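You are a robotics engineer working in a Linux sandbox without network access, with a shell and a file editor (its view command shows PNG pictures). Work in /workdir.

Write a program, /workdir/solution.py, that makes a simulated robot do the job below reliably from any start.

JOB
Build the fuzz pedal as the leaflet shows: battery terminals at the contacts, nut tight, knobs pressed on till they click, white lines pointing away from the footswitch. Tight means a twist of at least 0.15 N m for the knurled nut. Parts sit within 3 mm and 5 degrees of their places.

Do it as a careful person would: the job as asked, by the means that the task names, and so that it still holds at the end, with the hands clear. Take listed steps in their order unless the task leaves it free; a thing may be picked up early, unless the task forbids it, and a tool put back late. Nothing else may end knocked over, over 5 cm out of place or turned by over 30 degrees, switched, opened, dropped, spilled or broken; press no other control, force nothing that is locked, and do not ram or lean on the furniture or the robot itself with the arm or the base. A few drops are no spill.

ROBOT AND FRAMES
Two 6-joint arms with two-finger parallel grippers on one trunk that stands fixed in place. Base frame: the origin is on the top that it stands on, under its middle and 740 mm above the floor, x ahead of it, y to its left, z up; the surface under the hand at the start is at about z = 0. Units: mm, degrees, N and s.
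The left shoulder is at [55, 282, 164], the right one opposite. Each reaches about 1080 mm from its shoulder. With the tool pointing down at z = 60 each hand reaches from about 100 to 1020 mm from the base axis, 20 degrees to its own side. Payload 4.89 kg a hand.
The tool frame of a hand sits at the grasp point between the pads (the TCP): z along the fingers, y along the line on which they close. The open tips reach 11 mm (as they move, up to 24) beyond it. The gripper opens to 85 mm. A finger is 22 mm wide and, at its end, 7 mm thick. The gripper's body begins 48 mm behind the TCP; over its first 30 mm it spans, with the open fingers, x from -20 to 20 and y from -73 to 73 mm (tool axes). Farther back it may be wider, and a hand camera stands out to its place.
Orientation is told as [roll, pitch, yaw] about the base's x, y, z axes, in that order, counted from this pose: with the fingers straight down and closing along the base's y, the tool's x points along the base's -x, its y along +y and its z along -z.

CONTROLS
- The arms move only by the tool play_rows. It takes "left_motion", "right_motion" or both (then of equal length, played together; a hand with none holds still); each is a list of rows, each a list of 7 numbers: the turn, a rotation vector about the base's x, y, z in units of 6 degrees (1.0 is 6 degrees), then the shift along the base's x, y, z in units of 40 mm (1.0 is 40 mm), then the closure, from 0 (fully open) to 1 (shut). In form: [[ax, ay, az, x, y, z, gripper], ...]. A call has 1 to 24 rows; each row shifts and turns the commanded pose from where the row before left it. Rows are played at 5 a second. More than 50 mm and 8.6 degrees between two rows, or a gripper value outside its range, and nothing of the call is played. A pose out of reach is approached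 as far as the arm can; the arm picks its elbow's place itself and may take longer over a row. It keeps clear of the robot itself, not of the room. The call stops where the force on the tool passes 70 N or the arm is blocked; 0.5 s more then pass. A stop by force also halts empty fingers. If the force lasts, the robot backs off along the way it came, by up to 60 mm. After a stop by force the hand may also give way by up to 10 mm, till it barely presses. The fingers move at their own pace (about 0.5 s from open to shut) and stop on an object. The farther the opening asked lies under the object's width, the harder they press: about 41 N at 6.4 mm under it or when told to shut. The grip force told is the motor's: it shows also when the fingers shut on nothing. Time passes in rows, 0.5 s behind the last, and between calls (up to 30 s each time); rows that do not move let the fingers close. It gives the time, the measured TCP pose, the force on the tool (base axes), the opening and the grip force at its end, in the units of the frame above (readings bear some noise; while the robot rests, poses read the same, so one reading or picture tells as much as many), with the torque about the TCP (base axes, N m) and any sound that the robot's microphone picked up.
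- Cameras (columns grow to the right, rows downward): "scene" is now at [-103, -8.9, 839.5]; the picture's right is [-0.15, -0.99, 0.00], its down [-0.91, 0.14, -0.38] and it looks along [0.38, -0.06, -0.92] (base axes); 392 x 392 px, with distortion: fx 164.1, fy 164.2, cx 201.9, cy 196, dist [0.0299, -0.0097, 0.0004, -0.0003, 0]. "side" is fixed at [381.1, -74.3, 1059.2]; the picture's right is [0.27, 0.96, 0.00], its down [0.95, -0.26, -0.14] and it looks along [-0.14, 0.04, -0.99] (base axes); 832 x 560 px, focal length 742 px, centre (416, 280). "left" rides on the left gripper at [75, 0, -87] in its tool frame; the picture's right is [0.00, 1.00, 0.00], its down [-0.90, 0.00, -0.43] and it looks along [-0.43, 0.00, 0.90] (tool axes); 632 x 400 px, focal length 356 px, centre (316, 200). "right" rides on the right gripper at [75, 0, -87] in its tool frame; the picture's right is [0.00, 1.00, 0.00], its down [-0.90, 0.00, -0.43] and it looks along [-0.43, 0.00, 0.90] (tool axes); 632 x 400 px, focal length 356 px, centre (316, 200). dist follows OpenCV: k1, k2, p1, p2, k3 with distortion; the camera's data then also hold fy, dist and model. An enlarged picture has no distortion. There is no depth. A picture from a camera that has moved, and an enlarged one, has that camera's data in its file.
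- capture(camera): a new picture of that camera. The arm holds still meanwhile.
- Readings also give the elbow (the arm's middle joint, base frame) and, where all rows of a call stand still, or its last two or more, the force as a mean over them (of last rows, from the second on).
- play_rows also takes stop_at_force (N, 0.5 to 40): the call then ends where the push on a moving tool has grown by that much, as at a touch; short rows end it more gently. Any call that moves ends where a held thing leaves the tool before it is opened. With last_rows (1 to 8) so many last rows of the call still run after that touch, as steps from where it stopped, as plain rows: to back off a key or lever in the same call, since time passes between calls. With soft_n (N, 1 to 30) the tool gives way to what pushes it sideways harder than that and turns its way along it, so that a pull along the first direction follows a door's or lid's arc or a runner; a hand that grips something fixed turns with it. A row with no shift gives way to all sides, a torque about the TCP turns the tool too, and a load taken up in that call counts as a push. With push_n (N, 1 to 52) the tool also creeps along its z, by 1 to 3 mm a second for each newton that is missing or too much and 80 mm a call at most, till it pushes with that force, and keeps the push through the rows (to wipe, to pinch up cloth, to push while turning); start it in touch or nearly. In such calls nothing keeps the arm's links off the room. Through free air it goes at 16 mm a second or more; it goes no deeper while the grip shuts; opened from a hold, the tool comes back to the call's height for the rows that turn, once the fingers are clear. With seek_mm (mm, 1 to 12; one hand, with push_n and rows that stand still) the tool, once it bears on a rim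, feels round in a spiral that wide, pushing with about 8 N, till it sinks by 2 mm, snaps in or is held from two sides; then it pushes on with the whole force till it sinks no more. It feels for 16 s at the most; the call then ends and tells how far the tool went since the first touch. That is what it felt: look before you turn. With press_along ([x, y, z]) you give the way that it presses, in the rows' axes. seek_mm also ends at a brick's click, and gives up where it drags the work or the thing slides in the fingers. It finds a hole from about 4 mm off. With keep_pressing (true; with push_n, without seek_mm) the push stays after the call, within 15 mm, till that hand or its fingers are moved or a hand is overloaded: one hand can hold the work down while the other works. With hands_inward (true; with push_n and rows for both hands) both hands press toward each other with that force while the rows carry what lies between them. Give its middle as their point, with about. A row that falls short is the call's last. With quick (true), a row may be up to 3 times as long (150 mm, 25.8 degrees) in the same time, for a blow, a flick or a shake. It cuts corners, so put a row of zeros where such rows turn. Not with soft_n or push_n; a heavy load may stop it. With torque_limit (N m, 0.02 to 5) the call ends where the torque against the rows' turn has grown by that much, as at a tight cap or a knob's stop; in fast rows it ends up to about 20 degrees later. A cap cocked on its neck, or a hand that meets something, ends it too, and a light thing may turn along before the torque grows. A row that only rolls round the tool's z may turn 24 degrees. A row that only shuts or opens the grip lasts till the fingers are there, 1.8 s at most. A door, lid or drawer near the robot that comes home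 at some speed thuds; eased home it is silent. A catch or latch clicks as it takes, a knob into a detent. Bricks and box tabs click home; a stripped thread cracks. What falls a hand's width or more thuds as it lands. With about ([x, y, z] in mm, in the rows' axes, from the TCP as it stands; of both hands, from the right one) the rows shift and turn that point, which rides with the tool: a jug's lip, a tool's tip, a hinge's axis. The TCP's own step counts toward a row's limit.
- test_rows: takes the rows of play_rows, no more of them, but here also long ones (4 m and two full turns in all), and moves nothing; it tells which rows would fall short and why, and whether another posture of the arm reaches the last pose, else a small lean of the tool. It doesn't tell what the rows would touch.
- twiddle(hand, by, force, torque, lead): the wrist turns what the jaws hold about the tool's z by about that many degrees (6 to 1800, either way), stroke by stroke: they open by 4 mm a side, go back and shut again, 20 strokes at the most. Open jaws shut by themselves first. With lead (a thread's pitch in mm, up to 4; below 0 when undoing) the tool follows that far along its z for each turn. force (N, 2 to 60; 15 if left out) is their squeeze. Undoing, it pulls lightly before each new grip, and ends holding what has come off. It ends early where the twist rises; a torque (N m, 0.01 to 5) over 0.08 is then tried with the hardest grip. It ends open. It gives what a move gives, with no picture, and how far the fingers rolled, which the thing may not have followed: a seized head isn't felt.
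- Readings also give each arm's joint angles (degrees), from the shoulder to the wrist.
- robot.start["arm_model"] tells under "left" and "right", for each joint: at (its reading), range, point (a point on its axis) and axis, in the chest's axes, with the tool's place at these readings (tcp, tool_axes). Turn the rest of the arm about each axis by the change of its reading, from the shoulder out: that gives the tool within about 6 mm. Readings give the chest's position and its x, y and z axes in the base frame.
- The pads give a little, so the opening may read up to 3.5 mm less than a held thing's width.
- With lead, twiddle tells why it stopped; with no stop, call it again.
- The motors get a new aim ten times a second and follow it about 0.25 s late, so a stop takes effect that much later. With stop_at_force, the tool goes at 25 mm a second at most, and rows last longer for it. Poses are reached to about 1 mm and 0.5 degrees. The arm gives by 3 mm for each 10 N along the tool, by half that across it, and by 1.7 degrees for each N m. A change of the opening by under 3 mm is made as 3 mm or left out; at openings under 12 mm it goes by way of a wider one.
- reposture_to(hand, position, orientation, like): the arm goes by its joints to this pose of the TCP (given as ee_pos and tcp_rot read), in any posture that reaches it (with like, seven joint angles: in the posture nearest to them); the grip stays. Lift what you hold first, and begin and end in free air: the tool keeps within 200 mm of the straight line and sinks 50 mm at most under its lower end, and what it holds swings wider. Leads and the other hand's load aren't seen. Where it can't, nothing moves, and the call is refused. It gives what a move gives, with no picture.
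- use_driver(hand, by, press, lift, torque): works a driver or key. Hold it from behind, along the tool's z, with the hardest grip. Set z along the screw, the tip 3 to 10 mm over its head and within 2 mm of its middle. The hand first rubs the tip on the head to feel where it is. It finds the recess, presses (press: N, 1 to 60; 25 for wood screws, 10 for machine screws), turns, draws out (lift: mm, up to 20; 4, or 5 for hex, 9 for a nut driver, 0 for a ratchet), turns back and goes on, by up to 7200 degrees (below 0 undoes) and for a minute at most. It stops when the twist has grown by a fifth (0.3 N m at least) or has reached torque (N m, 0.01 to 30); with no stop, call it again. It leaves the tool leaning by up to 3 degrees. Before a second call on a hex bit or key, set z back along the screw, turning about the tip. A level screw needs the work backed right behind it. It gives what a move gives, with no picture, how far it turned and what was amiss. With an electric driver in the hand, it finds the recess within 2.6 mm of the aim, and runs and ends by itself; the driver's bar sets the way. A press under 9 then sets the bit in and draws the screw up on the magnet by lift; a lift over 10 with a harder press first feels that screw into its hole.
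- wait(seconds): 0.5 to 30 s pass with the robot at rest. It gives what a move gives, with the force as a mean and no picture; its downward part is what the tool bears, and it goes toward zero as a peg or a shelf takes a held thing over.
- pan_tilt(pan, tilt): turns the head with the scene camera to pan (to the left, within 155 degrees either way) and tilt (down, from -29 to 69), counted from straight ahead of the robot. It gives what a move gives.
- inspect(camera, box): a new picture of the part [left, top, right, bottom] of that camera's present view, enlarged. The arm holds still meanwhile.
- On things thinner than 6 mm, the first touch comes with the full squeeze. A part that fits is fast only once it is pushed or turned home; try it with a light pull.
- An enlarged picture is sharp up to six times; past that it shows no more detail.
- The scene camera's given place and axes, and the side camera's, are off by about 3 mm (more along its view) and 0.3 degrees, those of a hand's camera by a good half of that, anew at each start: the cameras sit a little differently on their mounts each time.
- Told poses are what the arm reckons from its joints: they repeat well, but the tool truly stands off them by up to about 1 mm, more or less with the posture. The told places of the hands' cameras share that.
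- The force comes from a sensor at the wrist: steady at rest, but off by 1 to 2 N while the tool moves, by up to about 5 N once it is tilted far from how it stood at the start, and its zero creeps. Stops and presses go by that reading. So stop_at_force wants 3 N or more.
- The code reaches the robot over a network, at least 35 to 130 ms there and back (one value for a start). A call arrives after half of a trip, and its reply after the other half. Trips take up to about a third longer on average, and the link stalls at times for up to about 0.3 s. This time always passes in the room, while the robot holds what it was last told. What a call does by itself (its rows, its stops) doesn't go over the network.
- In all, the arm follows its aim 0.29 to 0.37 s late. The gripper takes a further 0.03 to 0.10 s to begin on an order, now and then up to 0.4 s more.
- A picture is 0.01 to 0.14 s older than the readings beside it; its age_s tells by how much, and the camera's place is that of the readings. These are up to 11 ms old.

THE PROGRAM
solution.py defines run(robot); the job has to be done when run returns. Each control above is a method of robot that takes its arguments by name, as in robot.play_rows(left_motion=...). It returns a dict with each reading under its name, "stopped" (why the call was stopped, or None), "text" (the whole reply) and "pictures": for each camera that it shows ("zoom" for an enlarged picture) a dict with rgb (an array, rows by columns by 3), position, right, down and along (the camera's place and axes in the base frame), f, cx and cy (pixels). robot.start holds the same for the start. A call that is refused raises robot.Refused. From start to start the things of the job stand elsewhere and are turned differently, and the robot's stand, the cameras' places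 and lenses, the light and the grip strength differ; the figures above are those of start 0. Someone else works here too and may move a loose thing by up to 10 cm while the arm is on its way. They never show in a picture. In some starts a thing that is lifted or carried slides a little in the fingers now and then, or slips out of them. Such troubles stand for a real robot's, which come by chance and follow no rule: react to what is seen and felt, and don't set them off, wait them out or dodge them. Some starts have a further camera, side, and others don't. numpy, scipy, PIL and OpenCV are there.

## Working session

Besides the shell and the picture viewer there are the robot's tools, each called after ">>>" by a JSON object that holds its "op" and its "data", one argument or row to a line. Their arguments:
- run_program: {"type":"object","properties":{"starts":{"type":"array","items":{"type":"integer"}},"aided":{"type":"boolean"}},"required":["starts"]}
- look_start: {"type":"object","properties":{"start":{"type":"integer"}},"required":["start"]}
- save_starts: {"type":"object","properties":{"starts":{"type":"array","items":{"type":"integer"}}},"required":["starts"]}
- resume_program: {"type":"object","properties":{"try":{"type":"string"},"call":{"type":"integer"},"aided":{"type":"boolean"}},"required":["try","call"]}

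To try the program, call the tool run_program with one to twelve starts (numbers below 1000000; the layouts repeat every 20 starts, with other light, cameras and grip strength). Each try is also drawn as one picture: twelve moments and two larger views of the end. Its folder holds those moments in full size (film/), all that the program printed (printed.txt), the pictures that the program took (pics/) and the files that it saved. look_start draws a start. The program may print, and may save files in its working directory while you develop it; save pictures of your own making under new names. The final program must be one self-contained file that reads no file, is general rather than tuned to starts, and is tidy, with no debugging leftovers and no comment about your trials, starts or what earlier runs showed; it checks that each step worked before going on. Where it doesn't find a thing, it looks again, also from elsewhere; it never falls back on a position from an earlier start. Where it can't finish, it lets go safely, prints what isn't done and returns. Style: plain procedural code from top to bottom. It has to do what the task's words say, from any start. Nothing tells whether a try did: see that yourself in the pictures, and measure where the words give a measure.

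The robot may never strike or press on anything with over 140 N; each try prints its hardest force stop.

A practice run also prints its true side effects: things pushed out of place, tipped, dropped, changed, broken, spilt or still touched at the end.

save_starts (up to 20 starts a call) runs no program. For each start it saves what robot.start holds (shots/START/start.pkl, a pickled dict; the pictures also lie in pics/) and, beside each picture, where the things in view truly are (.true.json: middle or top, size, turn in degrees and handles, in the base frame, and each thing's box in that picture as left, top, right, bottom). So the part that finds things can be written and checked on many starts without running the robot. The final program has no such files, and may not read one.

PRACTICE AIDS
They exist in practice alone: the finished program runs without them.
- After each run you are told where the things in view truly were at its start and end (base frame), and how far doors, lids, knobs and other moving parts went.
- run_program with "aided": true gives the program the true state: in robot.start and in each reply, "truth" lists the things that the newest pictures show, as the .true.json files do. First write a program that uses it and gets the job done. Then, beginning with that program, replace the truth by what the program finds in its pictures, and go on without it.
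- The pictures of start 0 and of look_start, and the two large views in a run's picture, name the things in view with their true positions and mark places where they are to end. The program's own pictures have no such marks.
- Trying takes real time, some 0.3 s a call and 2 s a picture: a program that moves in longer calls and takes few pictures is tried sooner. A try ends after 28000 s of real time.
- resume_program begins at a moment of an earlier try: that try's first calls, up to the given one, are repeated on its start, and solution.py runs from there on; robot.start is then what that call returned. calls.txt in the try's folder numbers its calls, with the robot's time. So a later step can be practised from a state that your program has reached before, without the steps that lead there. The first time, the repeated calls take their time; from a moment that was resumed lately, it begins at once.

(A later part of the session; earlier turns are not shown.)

```bash
cd /workdir; cat src/p3_fit.py
```

```text
# ---------------------------------------------------------------------------------------------
# Pictures, and fitting the outline of a part to them
# ---------------------------------------------------------------------------------------------

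LENS = frame((75, 0, -87), turn=(0, -25.53, 0)) @ frame(yaw=90)


def view_from(hand, tool, picture):
    """A picture's optics with the pose of the camera, and with what the hand itself puts in the way."""
    own = [(finger_solids(reading(hand, "width")), tool)]
    if state["held"]:
        own.append((state["held"]["solids"], tool @ state["held"]["in_hand"]))
    return dict(tool=tool, camera=tool @ state["lens"][hand], own=own, f=picture["f"],
                centre=np.array([picture["cx"], picture["cy"]]) - 0.5, size=np.array(picture["rgb"].shape[1::-1]))


def pixels(view, points):
    seen = apply(inv(view["camera"]), points)
    return seen[..., :2] / np.maximum(seen[..., 2:], 1) * view["f"] + view["centre"]


def on_level(view, spots, height):
    """Where the rays through these pixels meet the level plane at that height."""
    spots = np.asarray(spots, float)
    rays = np.concatenate([(spots - view["centre"]) / view["f"], np.ones_like(spots[..., :1])], -1) @ view["camera"][:3, :3].T
    eye = view["camera"][:3, 3]
    return eye + rays * (height - eye[2]) / np.minimum(rays[..., 2:], -0.05)


def in_picture(view, spots, margin=3):
    return ((spots >= margin) & (spots <= view["size"] - 1 - margin)).all(-1)


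def look(hand, around=None):
    """A new view from the hand: all of it, or enlarged around these points."""
    if around is None:
        picture = call("capture", camera=hand)["pictures"][hand]
    else:
        whole = view_from(hand, measured(hand), state["optics"][hand])
        spots, size = pixels(whole, around), whole["size"]
        half = size / 2 * np.clip(((np.ptp(spots, axis=0) + 14) / size).max(), 1 / 6, 1)
        middle = np.clip((spots.min(0) + spots.max(0)) / 2, half, size - half)
        picture = call("inspect", camera=hand, box=[int(round(v)) for v in (*(middle - half), *(middle + half))])["pictures"]["zoom"]
    tone = cv2.GaussianBlur(np.sqrt(picture["rgb"].astype(np.float32) + 4), (0, 0), 1.0)
    return dict(view_from(hand, measured(hand), picture), tone=tone)


def brightness(view, points):
    """The picture's brightness at a table of points."""
    return cv2.remap(view["tone"].mean(2), pixels(view, points).astype(np.float32), None, cv2.INTER_LINEAR)


def finger_solids(width):
    """What the fingers hide from the hand's camera, in the tool frame."""
    tip, y = tip_reach(width), width / 2
    return [solid for s in (-1, 1) for solid in (
        block(0, s * (y + 3.9), 11.2, 3.9, tip - 38, tip + 0.3), block(0, s * (y + 10), 9, 6, tip - 40, tip - 8),
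        block(0, s * (y + 16), 19, 16, tip - 75, tip - 36))]


def hidden(points, eye, solids, margin=0.15):
    """Which of the points are hidden from the eye by one of the solids."""
    ray = (eye - points) / norm(eye - points, axis=1, keepdims=True)
    ray[np.abs(ray) < 1e-9] = 1e-9
    result = np.zeros(len(points), bool)
    for s in solids:
        if s["hole"]:
            continue
        start, half = points - s["mid"], s["half"] + margin
        a, b = (-half - start) / ray, (half - start) / ray
        enter, leave = np.minimum(a, b).max(1), np.maximum(a, b).min(1)
        if s["corner"] == s["half"][0] == s["half"][1]:
            slope = (ray[:, :2] ** 2).sum(1)
            nearest = -(start[:, :2] * ray[:, :2]).sum(1) / slope
            inside = half[0] ** 2 - ((start[:, :2] + nearest[:, None] * ray[:, :2]) ** 2).sum(1)
            run = np.where(inside > 0, np.sqrt(np.abs(inside) / slope), -1e9)
            enter, leave = np.maximum(enter, nearest - run), np.minimum(leave, nearest + run)
        result |= (leave > np.maximum(enter, 0)) & (leave > 1.2)
    return result


def contour(solid, eye):
    """Points on a solid's outline as seen from the eye, each with the direction across the outline."""
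    rim, normals, bevel, mid, half = (solid[key] for key in ("rim", "normals", "bevel", "mid", "half"))
    toward = ((eye[:2] - rim) * normals).sum(1)
    facing = toward > 0
    points, along = [], []
    near = 1 if eye[2] > mid[2] else -1
    for up in (near, -near) if solid["foot"] else (near,):
        z = mid[2] + up * (half[2] - bevel)
        seen = (eye[2] - z) * up > 0
        shown = solid["used"] & ((facing != seen) | (solid["lid"] and seen))
        points.append(np.c_[rim[shown], np.full(shown.sum(), z)])
        along.append(np.c_[-normals[shown, 1], normals[shown, 0], np.zeros(shown.sum())])
    if not solid["hole"] and half[2] > 2:
        heights = mid[2] + np.arange(bevel + 1 - half[2], half[2] - bevel - 0.5, 1.5)
        for i in np.flatnonzero(facing != np.roll(facing, 1)):
            out = normals[i] * abs(toward[i - 1]) + normals[i - 1] * abs(toward[i])
            out /= norm(out)
            edge = mid[:2] + np.sign(out) * (half[:2] - solid["corner"]) + out * (solid["corner"] - bevel)
            points.append(np.c_[np.tile(edge, (len(heights), 1)), heights])
            along.append(np.tile(UP, (len(heights), 1)))
    points = np.vstack(points)
    across = np.cross(np.vstack(along), eye - points)
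    across *= np.where((across * (points - mid)).sum(1) < 0, -1, 1)[:, None] / (norm(across, axis=1, keepdims=True) + 1e-9)
    return points + bevel * across, across


def outline(view, solids, pose, blockers=()):
    """The points of a part's outline that this view shows, with the direction across it, weight and tint.

    blockers are pairs of solids and their pose that may stand in front, as the fingers may.
    """
    eye = view["camera"][:3, 3]
    own_eye = apply(inv(pose), eye)
    rows = []
    for s in solids:
        if s["weight"] > 0:
            points, across = contour(s, own_eye)
            others = [o for o in solids if o is not s and not (s["hole"] and bored(o, s))]
            rows.append(np.c_[points, across, np.tile([s["weight"], *s["tint"]], (len(points), 1))][~hidden(points, own_eye, others)])
    rows = np.vstack(rows)
    points = apply(pose, rows[:, :3])
    shown = in_picture(view, pixels(view, points))
    for others, place in (*view["own"], *blockers):
        if others is not solids:
            shown &= ~hidden(apply(inv(place), points), apply(inv(place), eye), others, 0.5)
    return points[shown], rows[shown, 3:6] @ pose[:3, :3].T, rows[shown, 6], rows[shown, 7:]


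def bored(solid, hole):
    """Whether the hole opens in the top of that solid."""
    return abs(solid["mid"][2] + solid["half"][2] - hole["mid"][2] - hole["half"][2]) < 0.1


def edge_offsets(view, points, across, reach):
    """How far across the outline the picture's best edge lies at each point, and how strong it is."""
    spots = pixels(view, points)
    ways = apply(inv(view["camera"]), points + across)[:, :2] - apply(inv(view["camera"]), points)[:, :2]
    ways /= norm(ways, axis=1, keepdims=True)
    scale = ((pixels(view, points + 0.1 * across) - spots) * ways).sum(1) * 10
    span = int(np.clip(reach * np.median(scale), 2, 60)) + 2
    steps = np.arange(-span, span + 1.0)
    lines = (spots[:, None] + steps[:, None] * ways[:, None]).astype(np.float32)
    profile = cv2.remap(view["tone"], lines[..., 0], lines[..., 1], cv2.INTER_LINEAR, borderMode=cv2.BORDER_REPLICATE)
    slope = norm(profile[:, 2:] - profile[:, :-2], axis=2) / 2
    peaks = (slope[:, 1:-1] >= slope[:, :-2]) & (slope[:, 1:-1] > slope[:, 2:])
    merit = np.sqrt(slope[:, 1:-1]) * peaks * np.exp(-(steps[2:-2] / span) ** 2)
    best = merit.argmax(1)
    a, b, c = (slope[np.arange(len(points)), best + i] for i in range(3))
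    offsets = steps[best + 2] + np.clip(0.5 * (a - c) / np.minimum(a - 2 * b + c, -1e-6), -0.5, 0.5)
    return offsets / scale, b * (merit.max(1) > 0)


def fit(views, solids, pose, leeway, blockers=(), reaches=(3, 2, 1.4, 1, 0.7, 0.7)):
    """Refines a part's pose, and tells what share of its outline then lies on edges in the pictures.

    leeway is how far off the given pose may be, along and about the base's axes.
    """
    first, hold, share = pose, 1 / np.square(leeway), 0.0
    for reach in reaches:
        rows = []
        for view in views:
            points, across, weight, _ = outline(view, solids, pose, blockers)
            if len(points):
                offsets, strength = edge_offsets(view, points, across, reach)
                rows.append(np.c_[across, np.radians(np.cross(points - pose[:3, 3], across)), offsets, weight, strength])
        if sum(map(len, rows)) < 12:
            return pose, 0.0
        rows = np.vstack(rows)
        slopes, (offsets, weight, strength) = rows[:, :6], rows[:, 6:].T
        trust = 4 * weight * np.clip(strength / 0.4, 0, 1) / (1 + (4 * offsets / reach) ** 2)
        drift = np.r_[pose[:3, 3] - first[:3, 3], turn_of(pose @ inv(first))]
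        step = np.linalg.solve(slopes.T @ (slopes * trust[:, None]) + np.diag(hold), slopes.T @ (trust * offsets) - hold * drift)
        pose = frame(pose[:3, 3] + step[:3], turn=step[3:]) @ frame(turn=turn_of(pose))
        share = np.average(np.clip(strength / 0.25, 0, 1) * (np.abs(offsets - slopes @ step) < 0.4), weights=weight)
    return pose, share


def grid(reach, step, axes):
    """Shifts of up to reach along each of the axes."""
    ticks = np.arange(-round(reach / step), round(reach / step) + 1) * step
    return np.stack(np.meshgrid(*[ticks] * len(axes)), -1).reshape(-1, len(axes)) @ np.array(axes)


def scored(views, solids, poses, shifts, step, blockers=()):
    """Each of the poses at the shift where the colours change across its outline as they should, with its score."""
    sums, totals = np.zeros((len(poses), len(shifts))), np.full(len(poses), 10.0)
    for view in views:
        depth = apply(inv(view["camera"]), poses[0][:3, 3])[2]
        tone = cv2.GaussianBlur(view["tone"], (0, 0), np.clip(0.5 * step * view["f"] / max(depth, 50), 0.5, 12))
        moves = (shifts @ view["camera"][:3, :3]).astype(np.float32)[:, None]
        for i, pose in enumerate(poses):
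            points, across, weight, tint = outline(view, solids, pose, blockers)
            if len(points) == 0:
                continue
            few = slice(None, None, len(points) // 200 + 1)
            sides = []
            for side in (-step, step):
                seen = apply(inv(view["camera"]), points + side * across)[few].astype(np.float32) + moves
                spots = (seen[..., :2] * (view["f"] / seen[..., 2:]) + view["centre"]).astype(np.float32)
                sides.append(cv2.remap(tone, spots, None, cv2.INTER_LINEAR, borderMode=cv2.BORDER_REPLICATE))
            sums[i] += np.clip(np.einsum("spc,pc->sp", sides[0] - sides[1], tint[few]) / 1.5, -1, 1) @ weight[few]
            totals[i] += weight[few].sum()
    return [(row.max() / total, frame(shifts[row.argmax()]) @ pose) for row, total, pose in zip(sums, totals, poses)]


def search(*arguments):
    """The scored poses, the best first."""
    return sorted(scored(*arguments), key=lambda found: -found[0])


FINGERS = [solid for s in (-1, 1) for solid in (block(10.95, s * 46.6, 0.05, 2.53, -26.76, 7.17, weight=2),
                                                block(0, s * 42.62, 11, 0.05, -26.76, 10.7, DARK, foot=False))]


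def fingers_in(views):
    """The tool's pose as these views of the open fingers show it, and the share of their outline that agrees."""
    tool = views[0]["tool"]
    starts = scored(views, FINGERS, [tool @ frame((0, 0, z)) for z in range(-12, 13)], grid(7, 0.5, tool[:3, :2].T), 0.7)
    return max((fit(views, FINGERS, pose, (3, 3, 3, 0.3, 0.3, 0.3), reaches=(1, 0.7, 0.5, 0.4, 0.3, 0.3)) for _, pose in starts),
               key=lambda fitted: fitted[1])


def calibrate(hand):
    """Finds how the camera truly sits on the hand, from its pictures of the open fingers."""
    tool = measured(hand)
    views = [dict(look(hand, apply(tool, [(18, s * 56, -30), (-16, s * 38, 15), (16, s * 48, 15)])), own=[]) for s in (-1, 1)]
    found, share = fingers_in(views)
    if share > 0.8:
        state["lens"][hand] = inv(found) @ views[0]["camera"]
    return share > 0.8
```

```bash
cd /workdir; cat src/p4_find.py
```

```text
# ---------------------------------------------------------------------------------------------
# Finding the parts and the obstacles
# ---------------------------------------------------------------------------------------------

CELL = 3.0
CELLS = np.stack(np.meshgrid(np.arange(-60, 660, CELL), np.arange(-510, 510, CELL), indexing="ij"), -1)
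LEVEL = np.eye(3)[:2]
STILL = np.zeros((1, 3))
LEAFLET_SLOPE, LEAFLET_HEIGHT = 2.75, 270

# The patch that gives a part away: its colour, its area, and its middle in the part's frame.
PATCHES = {"shell": ("red", 8000, (0, 0, 28)), "board": ("green", 3100, (0, 0, 2)), "chassis": ("pale", 7000, (0, 0, 6)),
           "battery": ("pale", 480, (0, 17, 14)), "nut": ("pale", 480, (0, 0, 8)), "knob": ("dark", 290, (0, 0, 9))}
TINTS = {"red": RED, "green": GREEN, "pale": PALE, "dark": DARK}

# The score that a part's outline must reach in a picture. It is high for those that other things look like.
ENOUGH = {"chassis": 0.5, "battery": 0.5, "board": 0.4, "shell": 0.5, "nut": 0.71, "knob": 0.71}

# How a part may lie after a fall: its turns about its x and its y axis.
LEANS = range(-45, 46, 15)
LIES = {"battery": [*product(LEANS[1:-1], range(0, 180, 30))], "board": [*product(LEANS, [*LEANS, 180])],
        "shell": [*product(LEANS, [*LEANS, 180]), (-90, 0), (90, 0), (0, -90), (0, 90)],
        "nut": [*product([0], range(0, 91, 18))], "knob": [*product([0], range(0, 181, 18))]}

# What shows of the round parts when they lie on their side.
SIDEWAYS = {"nut": [rod(0, 0, 11.7, 0, 9.1, 2 * GOLD)], "knob": SHAPES["knob"][:1]}

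# Where a part bears a bright mark, which tells its top from its underside.
MARKS = {"battery": (0, -7, 17.2), "knob": (0, 0, 16.4)}

# The turns of the round parts that look different.
TURNS = {"nut": [0], "knob": range(0, 360, 8)}

OVERVIEWS = [tool_pose((x, y, 340), 0, pitch) for x, y, pitch in (
    (350, 190, 0), (240, 170, 30), (330, -40, 5), (220, -170, 35), (260, -280, 20), (350, -260, 0))]
CLOSER_VIEWS = [tool_pose((x, y, 230), 0, pitch) for x, y, pitch in (
    (350, -340, 0), (260, -250, 35), (350, -110, 0), (220, -90, 35), (220, 110, 35), (350, 110, 0), (350, 300, 0), (280, 260, 35))]


def work_with(hand):
    """Makes that hand the working one: the other is folded away, and its camera is calibrated once."""
    if hand != state["hand"]:
        set_width(state["hand"], OPEN)
        if not park(state["hand"]):
            return False
        state["hand"] = hand
    if state["lens"][hand] is LENS:
        set_width(hand, OPEN)
        return any(travel(hand, tool) and calibrate(hand) for tool in OVERVIEWS[::SIDE[hand]])
    return True


def new_part(name):
    """A part has a pose on the bench if that is known, or else may have one in the hand or a seat on the pedal.

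    Once it has been handled, left_at is where a hand last had it.
    """
    return dict(name=name, solids=SHAPES[name], skin=skin(SHAPES[name]), patch=PATCHES[name],
                pose=None, in_hand=None, seat=None, left_at=None, tried=[])


def missing():
    """The loose parts whose place is not known."""
    return [part for part in state["parts"] if all(part[key] is None for key in ("pose", "in_hand", "seat"))]


def corners_of(part, pose, margin):
    low, high = part["skin"].min(0) - margin, part["skin"].max(0) + margin
    return apply(pose, (low + high) / 2 + grid(1, 1, np.diag(high - low) / 2))


def middle_of(part, pose):
    return corners_of(part, pose, 0).mean(0)


def neighbours(part, pose):
    """The solids of the other parts that stand near enough to hide some of this one."""
    return [(p["solids"], p["pose"]) for p in on_bench() if p is not part and gap(p["pose"], pose)[0] < 130]


def covered(view, bodies, margin):
    """The pixels that are covered by these pairs of solids and their pose."""
    mask = np.zeros(view["size"][::-1], np.uint8)
    for solids, pose in bodies:
        for s in solids:
            points = apply(pose, s["mid"] + grid(1, 1, np.diag(s["half"] + margin)))
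            points = points[apply(inv(view["camera"]), points)[:, 2] > 5]
            if len(points) > 2:
                cv2.fillConvexPoly(mask, cv2.convexHull(pixels(view, points).astype(np.int32)), 1)
    return mask > 0


def colours(view):
    """The pixels of each colour that matters, judged against the bench. The hand is left out."""
    sight = ~covered(view, view["own"], 1.5)
    logs = 2 * np.log(view["tone"])
    blue = logs[..., 2] - logs[..., 0]
    logs = logs - np.median(logs[sight & (blue > np.percentile(blue[sight], 80) - 0.25)], axis=0)
    blue, light = logs[..., 2] - logs[..., 0], logs.mean(2)
    green = 1.5 * (logs[..., 1] - light)
    masks = dict(any=sight, bench=(np.abs(blue) < 0.22) & (np.abs(green) < 0.15) & (light > -1.1) & (light < 0.55),
                 red=blue < -1.3, green=green > 0.3, dark=(light < -0.75) & (blue < -0.18) & (np.abs(green) < 0.2),
                 pale=((blue < -0.25) & (blue > -0.95) & (light > -0.25)) | (light > 0.6))
    return {name: mask & sight for name, mask in masks.items()}


def laid_flat(view, mask, height=0):
    """The cells of the bench that lie under these pixels, if these show things at that height."""
    spots = pixels(view, np.dstack([CELLS, np.full(CELLS.shape[:2], height)])).astype(np.float32)
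    return cv2.remap(mask.astype(np.float32), spots, None, cv2.INTER_LINEAR) > 0.5


def spread(cells, reach):
    return cv2.distanceTransform((~cells).astype(np.uint8), cv2.DIST_L2, 5) * CELL <= reach


def behind(bare):
    """The cells beyond the open bench, where the leaflets stand."""
    _, labels, stats, _ = cv2.connectedComponentsWithStats(bare.astype(np.uint8))
    bench = bare & (stats[labels, cv2.CC_STAT_AREA] > 8000 / CELL ** 2)
    return spread(~spread(bench, 60), 60) & (CELLS[..., 0] > 330)


def at_feet(places):
    """Whether these places lie at the foot of an arm or of the robot's post."""
    return np.any([norm(places - (x, y), axis=-1) < radius for x, y, radius in ((60, 420, 85), (60, -420, 85), (0, 0, 60))], axis=0)


def chart(views):
    """Maps the leaflets, and all else on the bench that is no known part."""
    seen, bare = np.zeros((2, *CELLS.shape[:2]), bool)
    for view in views:
        masks = colours(view)
        seen |= laid_flat(view, masks["any"])
        bare |= laid_flat(view, masks["any"] & (masks["bench"] | covered(view, [(p["solids"], p["pose"]) for p in on_bench()], 3)))
    tall = spread(behind(bare), 25) & ~bare
    low = cv2.morphologyEx((seen & ~bare & ~tall & ~at_feet(CELLS)).astype(np.uint8), cv2.MORPH_OPEN, np.ones((3, 3))) > 0
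    rims = CELLS[low & spread(~low, 2 * CELL)]
    state["clutter"] = np.vstack([np.c_[rims, np.full(len(rims), z)] for z in (4, 11, 18)])
    tops = np.dstack([CELLS, np.minimum(np.cumsum(tall, axis=0) * CELL * LEAFLET_SLOPE, LEAFLET_HEIGHT)])[::2, ::2][tall[::2, ::2]]
    columns = np.vstack([tops - depth * UP for depth in np.arange(0, LEAFLET_HEIGHT, 9)])
    state["leaflets"] = cKDTree(columns[columns[:, 2] > 0])


def patches(view, masks, beyond, part):
    """Patches of the part's colour and about its size, the likeliest first: their place, and how unsure it is."""
    colour, area, middle = part["patch"]
    taken = covered(view, [(p["solids"], p["pose"]) for p in on_bench()], 1.5)
    mask = cv2.morphologyEx((masks[colour] & ~taken).astype(np.uint8), cv2.MORPH_CLOSE, np.ones((3 if area < 1000 else 7,) * 2))
    ground = (masks["bench"] | taken).astype(np.float32)
    found = []
    for rim in cv2.findContours(mask, cv2.RETR_EXTERNAL, cv2.CHAIN_APPROX_SIMPLE)[0]:
        rim = cv2.convexHull(rim)[:, 0]
        hull = on_level(view, rim, middle[2])[:, :2].astype(np.float32)
        size = cv2.contourArea(hull)
        if 0.4 < size / area < 2.6 and in_picture(view, rim, 1).all():
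            place = np.array(cv2.minAreaRect(hull)[0])
            ring = place + (hull - place) * (1 + 7 / norm(hull - place, axis=1, keepdims=True))
            ring = np.linspace(ring, np.roll(ring, 1, axis=0), 4)
            ring = pixels(view, np.dstack([ring, np.full(ring.shape[:2], middle[2])])).astype(np.float32)
            alone = cv2.remap(ground, ring, None, cv2.INTER_LINEAR).mean() > (0.55 if area < 1000 else 0.2)
            if alone and not at_feet(place) and cdist([place], beyond).min(initial=99) > CELL:
                found.append((abs(np.log(size / area)), np.r_[place, middle[2]], 4 + abs(size - area) ** 0.5 / 2.5))
    return [patch[1:] for patch in sorted(found, key=lambda patch: patch[0])]


def resting(part, turn):
    """The part's pose when it is turned like that and touches the bench."""
    return raised(frame(turn=turn), -apply(frame(turn=turn), part["skin"])[:, 2].min())


def levelled(part, pose):
    """The nearest pose in which the part lies flat on the bench."""
    axis = pose[:3, np.abs(pose[2, :3]).argmax()]
    turn = Rotation.align_vectors([UP], [axis * np.sign(axis[2])])[0].as_rotvec(degrees=True)
    lie = resting(part, turn_of(frame(turn=turn) @ pose))
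    return frame((middle_of(part, pose) - middle_of(part, lie)) * (1, 1, 0)) @ lie


def toppled(pose):
    return pose[2, 2] < np.abs(pose[2, :3]).max()


def solids_of(part, pose):
    return SIDEWAYS.get(part["name"], part["solids"]) if abs(pose[2, 2]) < 0.7 else part["solids"]


def size_of(part):
    return np.ptp(part["skin"], axis=0).max()


def plain(part, pose):
    """The part's solids without its small details."""
    return [s for s in solids_of(part, pose) if s["half"].max() > size_of(part) / 18]


def leeway_of(part):
    """How a part on the bench may lie otherwise than thought. Only the board may be propped up."""
    return (5, 5, 3, 6, 6, 8) if part["name"] == "board" else (5, 5, 0.02, 0.02, 0.02, 8)


def distinct(found, count):
    """So many of the best scored poses that are turned differently."""
    chosen = []
    for score, pose in found:
        if len(chosen) < count and all(gap(pose, other)[1] > 25 for _, other in chosen):
            chosen.append((score, pose))
    return chosen


def judge(views, part, pose, blockers):
    """The score of the part's outline at this pose, which is less if much of that is out of sight.

    Views from different sides may disagree a little on where it is.
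    """
    solids, score, shown, whole = solids_of(part, pose), 0, 1e-6, 1
    for view in views:
        weight = outline(view, solids, pose, blockers)[2].sum()
        shifts = grid(1.6, 0.8, view["camera"][:3, :2].T) if len(views) > 1 else STILL
        score += weight * search([view], solids, [pose], shifts, 0.8, blockers)[0][0]
        shown += weight
        whole += outline(dict(view, own=(), centre=view["centre"] + 5000, size=view["size"] + 10000), solids, pose)[2].sum()
    return score / shown * min(1, 1.25 * shown / whole)


def best_fit(views, part, poses, leeway, step, blockers):
    """The best of the poses once each is fitted to the views, with its score. They may be off by about step."""
    reaches = (2 * step, 1.5 * step, step, 1.5, 1, 1)
    fitted = [fit(views, solids_of(part, pose), pose, leeway, blockers, reaches)[0] for _, pose in poses]
    return max(((judge(views, part, pose, blockers), pose) for pose in fitted), key=lambda found: found[0])


def recognise(hand, part, place, reach):
    """Looks closely at a patch. It gives the part's pose if that stands there."""
    radius = norm(part["skin"][:, :2] - part["patch"][2][:2], axis=1).max()
    views = [look(hand, place + grid(1, 1, LEVEL) * (radius + reach + 6))]
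    solids, blockers, step = plain(part, frame()), neighbours(part, frame(place)), np.clip(size_of(part) / 28, 1.0, 4)
    centred = frame(np.multiply(part["patch"][2], (-1, -1, 0)))
    poses = [frame((*place[:2], 0), yaw) @ centred for yaw in TURNS.get(part["name"], range(0, 360, 8))]
    found = distinct(search(views, solids, poses, grid(reach, step, LEVEL), step, blockers), 3)
    if part["name"] == "board":
        leans = [frame((0, 0, 0.55 * tilt), turn=tilt * frame(yaw=way)[:3, 0]) for tilt in (14, 28) for way in range(0, 360, 45)]
        propped = [pose @ lean for _, pose in found for lean in leans]
        found += search(views, solids, propped, grid(12, step, LEVEL), step, blockers)[:3]
    score, pose = best_fit(views, part, found, leeway_of(part), step, blockers)
    return pose if score > ENOUGH[part["name"]] else None


def scan(hand):
    """Looks in the hand's present view for the missing parts that were never handled, and gives that view."""
    view = look(hand)
    masks = colours(view)
    beyond = CELLS[behind(laid_flat(view, masks["bench"]))]
    missed = set()
    for part in missing():
        if part["name"] not in missed and part["left_at"] is None:
            for place, reach in patches(view, masks, beyond, part)[:3]:
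                part["pose"] = recognise(hand, part, place, reach)
                if part["pose"] is not None:
                    break
            else:
                missed.add(part["name"])
    return view


def survey(hand):
    """Finds the loose parts and the obstacles anew from high above."""
    views = []
    for tool in OVERVIEWS if state["aim"][hand][1, 3] > 0 else OVERVIEWS[::-1]:
        if travel(hand, tool):
            if not views:
                for part in on_bench():
                    if part is not state["pedal"] and part["left_at"] is None:
                        part["pose"] = None
            views.append(scan(hand))
    if len(views) == len(OVERVIEWS):
        chart(views)


def known(name):
    return [part for part in on_bench() if part["name"] == name]


def locate(name):
    """The parts of that name whose place is known. If there is none, it is looked for from high above, then from nearer."""
    if not known(name):
        survey(state["hand"])
    for tool in CLOSER_VIEWS:
        if not known(name) and travel(state["hand"], tool):
            scan(state["hand"])
    return known(name)


def right_way_up(views, pose, mark):
    """The pose, or that pose turned over, whichever puts the mark on the face that shows more of a bright spot.

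    A face that no view shows ranks between a blank one and a marked one.
    """
    ways, signs = (pose, pose @ frame((0, 0, mark[2]), turn=(0, 180, 0))), []
    for way in ways:
        contrasts = []
        for view in views:
            sight = apply(inv(way), view["camera"][:3, 3]) - mark
            if sight[2] > 0.33 * norm(sight) and in_picture(view, pixels(view, apply(way, mark)), 15):
                tone = brightness(view, apply(way, grid(4.5, 0.5, LEVEL) + mark)[None])
                contrasts.append(np.percentile(tone, 95) / np.percentile(tone, 60))
        signs.append(np.median(contrasts or 1.2))
    return ways[np.argmax(signs)]


def likeliest_lie(views, part, place):
    """The part's pose with its patch near that place, any way up, that agrees best with all of the views, with its score."""
    blockers, step, found = neighbours(part, frame(place)), np.clip(size_of(part) / 14, 1.6, 6), []
    for pitch, roll in LIES[part["name"]]:
        lie = frame(turn=(pitch, 0, 0)) @ frame(turn=(0, roll, 0)) @ frame(np.negative(part["patch"][2]))
        poses = [frame(place, yaw) @ lie for yaw in range(0, 360, 15)]
        shifts = grid(6 + 2 * step, step, np.diag([1, 1, 2]))
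        shifts = np.unique(np.maximum(shifts, (-99, -99, -apply(poses[0], part["skin"])[:, 2].min())), axis=0)
        found += search(views[::len(views) // 5 + 1], plain(part, lie), poses, shifts, step, blockers)
    found.sort(key=lambda scored: -scored[0])
    score, pose = best_fit(views, part, distinct(found, 6), (8, 8, 8, 15, 15, 15), step, blockers)
    if np.all(np.less(gap(pose, levelled(part, pose)), (4.5, 4))):
        score, pose = best_fit(views, part, [(score, levelled(part, pose))], leeway_of(part), 1, blockers)
    return score, right_way_up(views, pose, MARKS[part["name"]]) if part["name"] in MARKS else pose


def study(part, place):
    """Looks at a place from all round, with the hand that can do that best. It gives the part's pose if that lies there."""
    tools = [tool_pose((*place[:2], 150), yaw) @ frame((50, 0, 0)) for yaw in range(-150, 180, 60)]
    hand = max(SIDE, key=lambda hand: sum(room(hand, [tool])[0] > 0 for tool in tools) + 2.5 * (hand == state["hand"]))
    around = place + grid(1, 1, np.eye(3)) * (12 + 0.7 * size_of(part))
    views = [look(hand, around) for tool in tools if travel(hand, tool)] if work_with(hand) else []
    score, pose = likeliest_lie(views, part, place) if len(views) > 1 else (0, None)
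    return pose if score > (0.56 if part["name"] in SMALL else 0.46) else None


def suspects(views, part):
    """Places on and above the bench where the views agree on a patch of the part's colour, the likeliest first."""
    colour, area, _ = part["patch"]
    alike = [([s for s in p["solids"] if s["tint"] @ TINTS[colour] > 0.4], p["pose"]) for p in on_bench()]
    masks = [(view, colours(view), ~covered(view, alike, 1.5)) for view in views]
    from_leaflets = state["leaflets"].query(np.dstack([CELLS, np.zeros(CELLS.shape[:2])]))[0]
    heights, size, votes = np.arange(6, 85, 6), int(area ** 0.5 / CELL) | 1, []
    for height in heights:
        seen = sum(laid_flat(view, mask["any"], height) for view, mask, _ in masks)
        share = sum(laid_flat(view, mask[colour] & unknown, height) for view, mask, unknown in masks) / (seen + 0.7)
        share *= from_leaflets > 4 + 0.6 * height
        votes.append(cv2.blur(share, (size, size)) - 2.4 * cv2.blur(share, (3 * size, 3 * size)))
    spots = np.dstack([CELLS, heights[np.argmax(votes, axis=0)]])
    merit = np.max(votes, axis=0) * ~at_feet(CELLS) * np.all(np.abs(CELLS - (280, 0)) < (310, 480), axis=-1)
    if part["left_at"] is not None:
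        merit /= 1 + (norm(CELLS - part["left_at"], axis=-1) / 200) ** 2
    places = []
    while merit.max() > 0.04 and len(places) < 6:
        places.append(spots.reshape(-1, 3)[merit.argmax()])
        merit *= norm(CELLS - places[-1][:2], axis=-1) > 0.6 * size_of(part) + 10
    return places


def hunt(part, tools):
    """Looks from these tool poses for a part that may have fallen, and may lie any way up and on other things."""
    set_width(state["hand"], OPEN)
    views = [look(state["hand"]) for tool in tools if travel(state["hand"], tool)]
    places, pedal = suspects(views, part) if views else [], state["pedal"]["pose"]
    if part["name"] == "battery" and pedal is not None:
        places += list(apply(pedal, [(0, y, 22) for y in (35, 5, -25)]))
    for place in places:
        part["pose"] = study(part, place)
        if part["pose"] is not None:
            part["left_at"] = part["pose"][:2, 3]
            break
    if len(views) >= len(OVERVIEWS) and part["pose"] is not None:
        chart(views)


def along_line(view, pose):
    """A knob's pose turned to the middle of its white line, as found on a row of cuts across that."""
    across, along = np.meshgrid(np.arange(-2.5, 2.51, 0.1), np.arange(1, 6.6, 0.5))
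    tone = brightness(view, apply(pose, np.dstack([across, along, np.full_like(along, 16.6)])))
    white = np.clip((tone - tone.min(1, keepdims=True)) / (np.ptp(tone, axis=1, keepdims=True) + 1e-6), 0.3, 0.7) - 0.299
    return pose @ frame(yaw=-np.degrees(np.polyfit(along[:, 0], (white * across).sum(1) / white.sum(1), 1)[0]))


def examine(hand, part, poses, leeway, shifts=STILL):
    """Looks closely for the part near one of the poses, the likeliest first. It gives the pose that it has there, or None."""
    solids, blockers = solids_of(part, poses[0]), neighbours(part, poses[0])
    view = look(hand, corners_of(part, poses[0], np.abs(shifts).max() + 4))
    best = search([view], solids, poses, shifts, 1, blockers)[0][1]
    found = []
    for start in [poses[0], best] if max(gap(poses[0], best)) > 0.1 else [best]:
        pose, share = fit([view], solids, start, leeway, blockers, (2, 1.4, 1, 0.7, 0.7, 0.7))
        found.append((share + search([view], solids, [pose], STILL, 0.8, blockers)[0][0], share, pose))
    merit, share, pose = max(found, key=lambda fitted: fitted[0])
    if part["name"] == "knob" and not toppled(pose):
        pose = along_line(view, along_line(view, pose))
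    return pose if merit > 0.95 or share > 0.75 else None


def still_there(hand, part):
    """Whether a part on the bench lies about where it is thought to. Its pose is corrected, or else forgotten."""
    turns = [0] if toppled(part["pose"]) else TURNS.get(part["name"], [0, -5, 5, 180])
    poses = [part["pose"] @ frame(yaw=yaw) for yaw in turns]
    part["pose"] = examine(hand, part, poses, leeway_of(part), grid(8, 1, LEVEL))
    return part["pose"] is not None


def vantage(hand, part, tool):
    """A pose above the given one, and turned like it, from which the camera sees most of that part."""
    choices = []
    for x, y in [(x, y) for x in (0, -25, 25, -50, 50) for y in (0, -40, 40, -80, 80)]:
        place = part["pose"][:3, 3] + tool[:3, :3] @ (x, y, 0)
        pose = frame((*(place - tool[:3, 3])[:2], 135 - tool[2, 3])) @ tool
        shown = outline(view_from(hand, pose, state["optics"][hand]), part["solids"], part["pose"])[2].sum()
        choices.append((shown * (1 - np.hypot(x, y) / 400), pose))
    for _, pose in sorted(choices, key=lambda choice: -choice[0]):
        if min(room(hand, [pose], reading(hand, "width"), load())) > 0:
            return pose
    return raised(tool, 135 - tool[2, 3])
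```

```bash
cd /workdir; sed -n 1,290p src/p5_task.py
```

```text
# ---------------------------------------------------------------------------------------------
# Picking up and putting down
# ---------------------------------------------------------------------------------------------

# The ways to take each part: the tool's pose in the part's frame, the part's width there, and how much worse that way is.
GRIPS = {
    "battery": [(tool_pose((0, 1.8, 27.1), yaw), 26.5, 0) for yaw in (90, -90)]
               + [(tool_pose((0, 0, 31.5), yaw), 51, 9) for yaw in (0, 180)],
    "board": [(tool_pose((0, 17, 35.5), yaw), 36, 0) for yaw in (90, -90)]
             + [(tool_pose((7.5 * s, 2, 35.5), yaw - 26.57 * s), 39.5, 3) for s in (-1, 1) for yaw in (0, 180)],
    "shell": [(tool_pose((0, y, 31), yaw), 58, abs(y) / 4) for y in (0, -20, 20) for yaw in (90, -90)],
    "nut": [(tool_pose((0, 0, 25.6), yaw), 23.5, 0) for yaw in range(0, 360, 20)],
    "knob": [(tool_pose((0, 0, 30.2), yaw), 17, 0) for yaw in range(0, 360, 15)],
}
HOVER = 70.0


def backed(tool, distance):
    return tool @ frame((0, 0, -distance))


def room_at(hand, part, tool, width):
    """The room for the arm and for the fingers on the way to this pose at the part."""
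    return room(hand, [tool, backed(tool, 25), backed(tool, HOVER)], width, without=part)


def plans(part, goals, grips):
    """The ways to bring the part to one of these poses, the best first: goal, hand, grip, the part's width and the jaws' opening.

    The earlier goals are preferred. A grip counts for less if one like it has been tried on this part before.
    """
    found = []
    for hand, (grip, width, worse) in product(SIDE, grips):
        pick = part["pose"] @ grip
        tried = sum(max(0.25, 1 - gap(grip, other)[1] / 90) for by, other in part["tried"] if by == hand)
        tips = apply(pick, grid(1, 1, np.diag([11, width / 2 + 7, 0])[:2]) + tip_reach(width) * UP)
        if tried > 3.5 or tips[:, 2].min() < 0.5 or width > OPEN - 6:
            continue
        for slack in (20, 12, 6):
            arm_pick, bench_pick = room_at(hand, part, pick, width + slack)
            if arm_pick < -30 or (arm_pick >= 0 and bench_pick > 3):
                break
        for rank, goal in enumerate(goals if arm_pick >= 0 and bench_pick > -3 else []):
            place = goal @ grip
            arm_place, bench_place = room_at(hand, part, place, width + 6) if tilt_of(place @ DOWN) < 56 else (-1, -1)
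            if arm_place >= 0 and bench_place >= 0:
                roll = max(abs(posture(hand, tool)["roll"]) for tool in (pick, place))
                lean = sum(tilt_of(tool @ DOWN) ** 2 for tool in (pick, place))
                merit = (min(arm_pick, arm_place, 30) / 3 + 2 * min(bench_pick, 4) + min(bench_place, 4) + slack / 4 - worse
                         - rank / 4 - 5 * tried - max(roll - 100, 0) / 20 - lean / 500 - 6 * (hand != state["hand"]))
                found.append((merit, goal, hand, grip, width, width + slack))
                break
    return [plan[1:] for plan in sorted(found, key=lambda plan: -plan[0])]


def holds(hand):
    return reading(hand, "width") > 8


def let_go(hand, opening):
    """Opens the jaws. The part that they held then counts as missing."""
    if state["held"]:
        state["held"].update(in_hand=None, left_at=measured(hand)[:2, 3])
        state["held"] = None
    set_width(hand, opening)


def pick_up(hand, part, grip, width, opening):
    """Takes the part, looking again on the way down, and measures how it sits in the hand."""
    planned = part["pose"]
    part["tried"].append((hand, grip))
    set_width(hand, opening)
    if not travel(hand, backed(planned @ grip, HOVER), then=[planned @ grip]) or not still_there(hand, part):
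        return False
    if np.any(np.greater(gap(planned, part["pose"]), (6, 12))):
        return False
    aimed = part["pose"]
    if move(hand, backed(aimed @ grip, 45)) and move(hand, backed(aimed @ grip, 30), 5, stop_at_force=6):
        if not move(hand, aimed @ grip, 3, stop_at_force=6):
            move(hand, backed(state["aim"][hand], 1))
    if gap(state["aim"][hand], aimed @ grip)[0] < 5 and still_there(hand, part) and gap(aimed, part["pose"])[0] < 2.5:
        set_width(hand, 0)
        part["left_at"] = aimed[:2, 3]
        if abs(reading(hand, "width") - width) < 4.5:
            pose = examine(hand, part, [part["pose"]], leeway_of(part), grid(3, 1, LEVEL))
            if pose is not None:
                part["pose"], part["in_hand"], state["held"] = None, inv(measured(hand)) @ pose, part
                move(hand, raised(state["aim"][hand], 12), 4)
                return True
        set_width(hand, opening)
    move(hand, backed(state["aim"][hand], HOVER))
    return False


def leeway_aloft(part):
    """How a held or mounted part may sit otherwise than thought. One picture tells no more than a small one's height."""
    return (0.1, 0.1, 3, 0.1, 0.1, 4) if part["name"] in SMALL else (1, 1, 3, 2, 2, 3)


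def check_hold(hand):
    """Whether the part is still in the hand. If it has slid in the fingers, its pose there is corrected."""
    part, tool = state["held"], measured(hand)
    if not holds(hand):
        return False
    if part["name"] in SMALL:
        poses = [tool @ part["in_hand"] @ frame(yaw=yaw) for yaw in TURNS[part["name"]]]
    else:
        poses = [tool @ frame(part["in_hand"][:3, 3], turn=(0, lean, 0)) @ frame(turn=turn_of(part["in_hand"]))
                 for lean in (0, -4, 4, -8, 8)]
    pose = examine(hand, part, poses, leeway_aloft(part), grid(8, 1, [tool[:3, 2]]))
    if pose is not None and np.any(np.greater(gap(tool @ part["in_hand"], pose), (1.2, 1.5))):
        part["in_hand"] = inv(tool) @ pose
    return pose is not None


def push_down(hand, force, poses, **options):
    """Presses with that force through the poses, then eases off. It gives the readings under the push."""
    play(hand, poses, give=10, push_n=force, press_along=[0, 0, -1], **options)
    pressed = state["reading"]
    state["aim"][hand] = raised(measured(hand), -0.4 * max(reading(hand, "contact_force")[2], 0))
    play(hand, [raised(measured(hand), 0.3)], give=10)
    return pressed


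def approach(hand, goal):
    """Goes gently to the goal, and tells whether the tool came near it before it touched anything."""
    move(hand, goal, 3, stop_at_force=4)
    return gap(state["aim"][hand], goal)[0] < 6


def rise(hand, height):
    """Lifts the tool off what it has touched."""
    move(hand, raised(state["aim"][hand], height), give=10)
    state["aim"][hand] = measured(hand)


def space_around(spots, without=None):
    """How far each of these places on the bench is from the nearest thing."""
    return cKDTree(np.vstack([things(without), state["leaflets"].data[::7]])[:, :2]).query(spots[:, :2])[0]


def free_spots():
    """Places on the bench that both hands reach, those with most room around them first."""
    spots = grid(90, 30, LEVEL) + (300, 0, 0)
    return spots[np.argsort(-space_around(spots))][:4]


def set_down(hand, depth):
    """Lowers the held part by that much at most, till it stands on something, and lets go of it.

    If it is not in the hand any more, or is let go leaning, it counts as missing.
    """
    part = state["held"]
    if holds(hand):
        move(hand, raised(state["aim"][hand], -depth), 2, stop_at_force=4, give=10)
    pose = measured(hand) @ part["in_hand"]
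    if holds(hand) and np.all(np.less(gap(pose, levelled(part, pose)), (6, 13))):
        part["pose"] = levelled(part, pose)
    let_go(hand, min(max(reading(hand, "width") + 16, 30), OPEN))
    rise(hand, HOVER)


def put_down(hand, goal):
    """Sets the held part down on the bench at that pose, if there is room for the hand."""
    tool = goal @ inv(state["held"]["in_hand"])
    if min(room(hand, [tool], reading(hand, "width"))) > -3 and travel(hand, raised(tool, 50), then=[tool]):
        set_down(hand, 56)


def put_aside(hand):
    """Frees the hand by setting its part down: at a free spot and level if that can be done, and else where it is."""
    part = state["held"]
    for level, spot, turn in product((True, False), free_spots(), (0, 60, -60)):
        if state["held"] and holds(hand):
            pose = measured(hand) @ part["in_hand"]
            put_down(hand, frame(spot, turn) @ resting(part, turn_of(levelled(part, pose) if level else pose)))
    if state["held"]:
        set_down(hand, state["aim"][hand][2, 3] - 20)


def leaning(grips):
    """The grips, also with the tool leaning about its fingertips, so shifted that their lower corner holds the part as low."""
    found = []
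    for (grip, width, worse), lean in product(grips, (0, -13, 13, -25, 25, -38, 38)):
        tips, sine = frame((0, 0, tip_reach(width))), np.sin(np.radians(lean))
        found.append((grip @ tips @ frame((10 * sine, 0, -11 * abs(sine)), turn=(0, lean, 0)) @ inv(tips), width, worse))
    return found


def grips_across(part, line):
    """The grips from above on a part that has fallen over, with the jaws closing along that level line."""
    pose = levelled(part, part["pose"])
    points = apply(pose, part["skin"])
    width, yaw = np.ptp(points @ line), np.degrees(np.arctan2(-line[0], line[1]))
    place = (*middle_of(part, pose)[:2], max(2, points[:, 2].max() - 35) + tip_reach(width))
    return [(inv(pose) @ tool_pose(place, yaw + half), width, half / 30) for half in (0, 180)]


def righting(part):
    """For a part that has fallen over: the grips on it and how it is then laid down, to turn it up and to carry it as it lies.

    It is turned about the jaws' line, far enough to fall the rest of the way. One that lies upside down
    comes to lie on its side, and if it is round, the line is taken that leaves the fingers most room.
    """
    if part["name"] in SMALL and tilt_of(part["pose"]) > 135:
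        part["pose"] = max((part["pose"] @ frame(yaw=yaw) for yaw in range(0, 180, 15)),
                           key=lambda pose: cdist(apply(pose, [(0, -22, 0), (0, 22, 0)]), things(part)).min())
    pose = levelled(part, part["pose"])
    line, turns = (np.cross(pose[:3, 2], UP), [70]) if tilt_of(pose) < 135 else (pose[:3, int(size_of(part) < 60)], [80, -80])
    turned = grips_across(part, line), [resting(part, turn_of(frame(turn=turn * line) @ pose)) for turn in turns]
    carried = grips_across(part, line) + grips_across(part, np.cross(line, UP)), [resting(part, turn_of(pose))]
    return [turned, carried]


def shift_part(part, yaw):
    """Brings a part to a free spot, turned as near to that yaw as a hand can.

    One that has fallen over is turned up: where it lies if there is room, and else on the way. If it is hard
    to get at, it is first carried into the open.
    """
    ways, spots = [(GRIPS[part["name"]], [frame(yaw=yaw)])], list(free_spots())
    if toppled(part["pose"]):
        ways, here = righting(part), middle_of(part, part["pose"]) * (1, 1, 0)
        if space_around(here[None], part)[0] > 45:
            spots.insert(0, here)
        elif len(part["tried"]) > 1:
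            ways.reverse()
    for grips, lies in ways:
        shallow = [(backed(grip, 0.3 * np.ptp(part["skin"][:, 2])), width, worse + 6) for grip, width, worse in grips]
        goals = [frame(spot, turn) @ lie for turn in (0, 45, -45, 90, -90, 135, -135, 180) for spot in spots for lie in lies]
        for goal, hand, *grip in plans(part, goals, leaning(grips + shallow))[:1]:
            if work_with(hand) and pick_up(hand, part, *grip):
                put_down(hand, goal)
                put_aside(hand)
                part["tried"].clear()
            return


# ---------------------------------------------------------------------------------------------
# The pedal
# ---------------------------------------------------------------------------------------------

STEPS = [("battery", frame((0, 19, 5.6))), ("board", frame((0, 21, 24.6))), ("shell", frame((0, 0, 5.6))),
         ("nut", frame((0, SWITCH_Y, 38.6))), *[("knob", frame((x, y + 21, 41.3))) for x, y in POTS]]

# How far above its seat a part is still clear of the pedal, and how far above it comes to rest before it is fastened.
HEIGHTS = {"battery": (14, 0), "board": (10, 0), "shell": (57, 0), "nut": (24, 5.3), "knob": (17, 0.8)}
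NUT_GAP, NUT_PUSH = 18.0, 53.0


def mount(part, seat):
    """Counts the part as a piece of the pedal on that seat, or as missing if seat is None."""
    part["pose"], part["seat"] = None, seat
    solids, patch = SHAPES["chassis"], PATCHES["chassis"]
    for name in ("battery", "board", "shell", "nut", "knob"):
        for piece in state["parts"]:
            if piece["name"] == name and piece["seat"] is not None:
                if name == "shell":
                    solids = [s for s in solids if s["mid"][2] + s["half"][2] > 39]
                if name in ("board", "shell"):
                    patch = (*piece["patch"][:2], apply(piece["seat"], piece["patch"][2]))
                solids = solids + shifted(piece["solids"], piece["seat"][:3, 3])
    state["pedal"].update(solids=solids, skin=skin(solids), patch=patch)


def see_pedal(hand, tool):
    """Measures the pedal's pose with the hand turned as given, after finding it again if it has been moved."""
    for _ in range(3):
        there = locate("chassis") and travel(hand, vantage(hand, state["pedal"], tool))
        if state["pedal"]["pose"] is None or (state["held"] and not holds(hand)):
            break
        if there and still_there(hand, state["pedal"]):
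            return True
    return False


def confirm_pedal(hand):
    """Whether the pedal is seen in its place from close by. Its pose is refined if so."""
    pedal = state["pedal"]
    pose = examine(hand, pedal, [pedal["pose"]], (0.3, 0.3, 0.02, 0.02, 0.02, 0.3), grid(2, 1, LEVEL))
    pedal["pose"] = pedal["pose"] if pose is None else pose
    return pose is not None


def put_on(hand, seat):
    """Lowers the held part onto its seat and lets go of it there. If it catches on the way, it is eased in with a soft hand.

    A nut that slides past the start of its thread is upside down.
```

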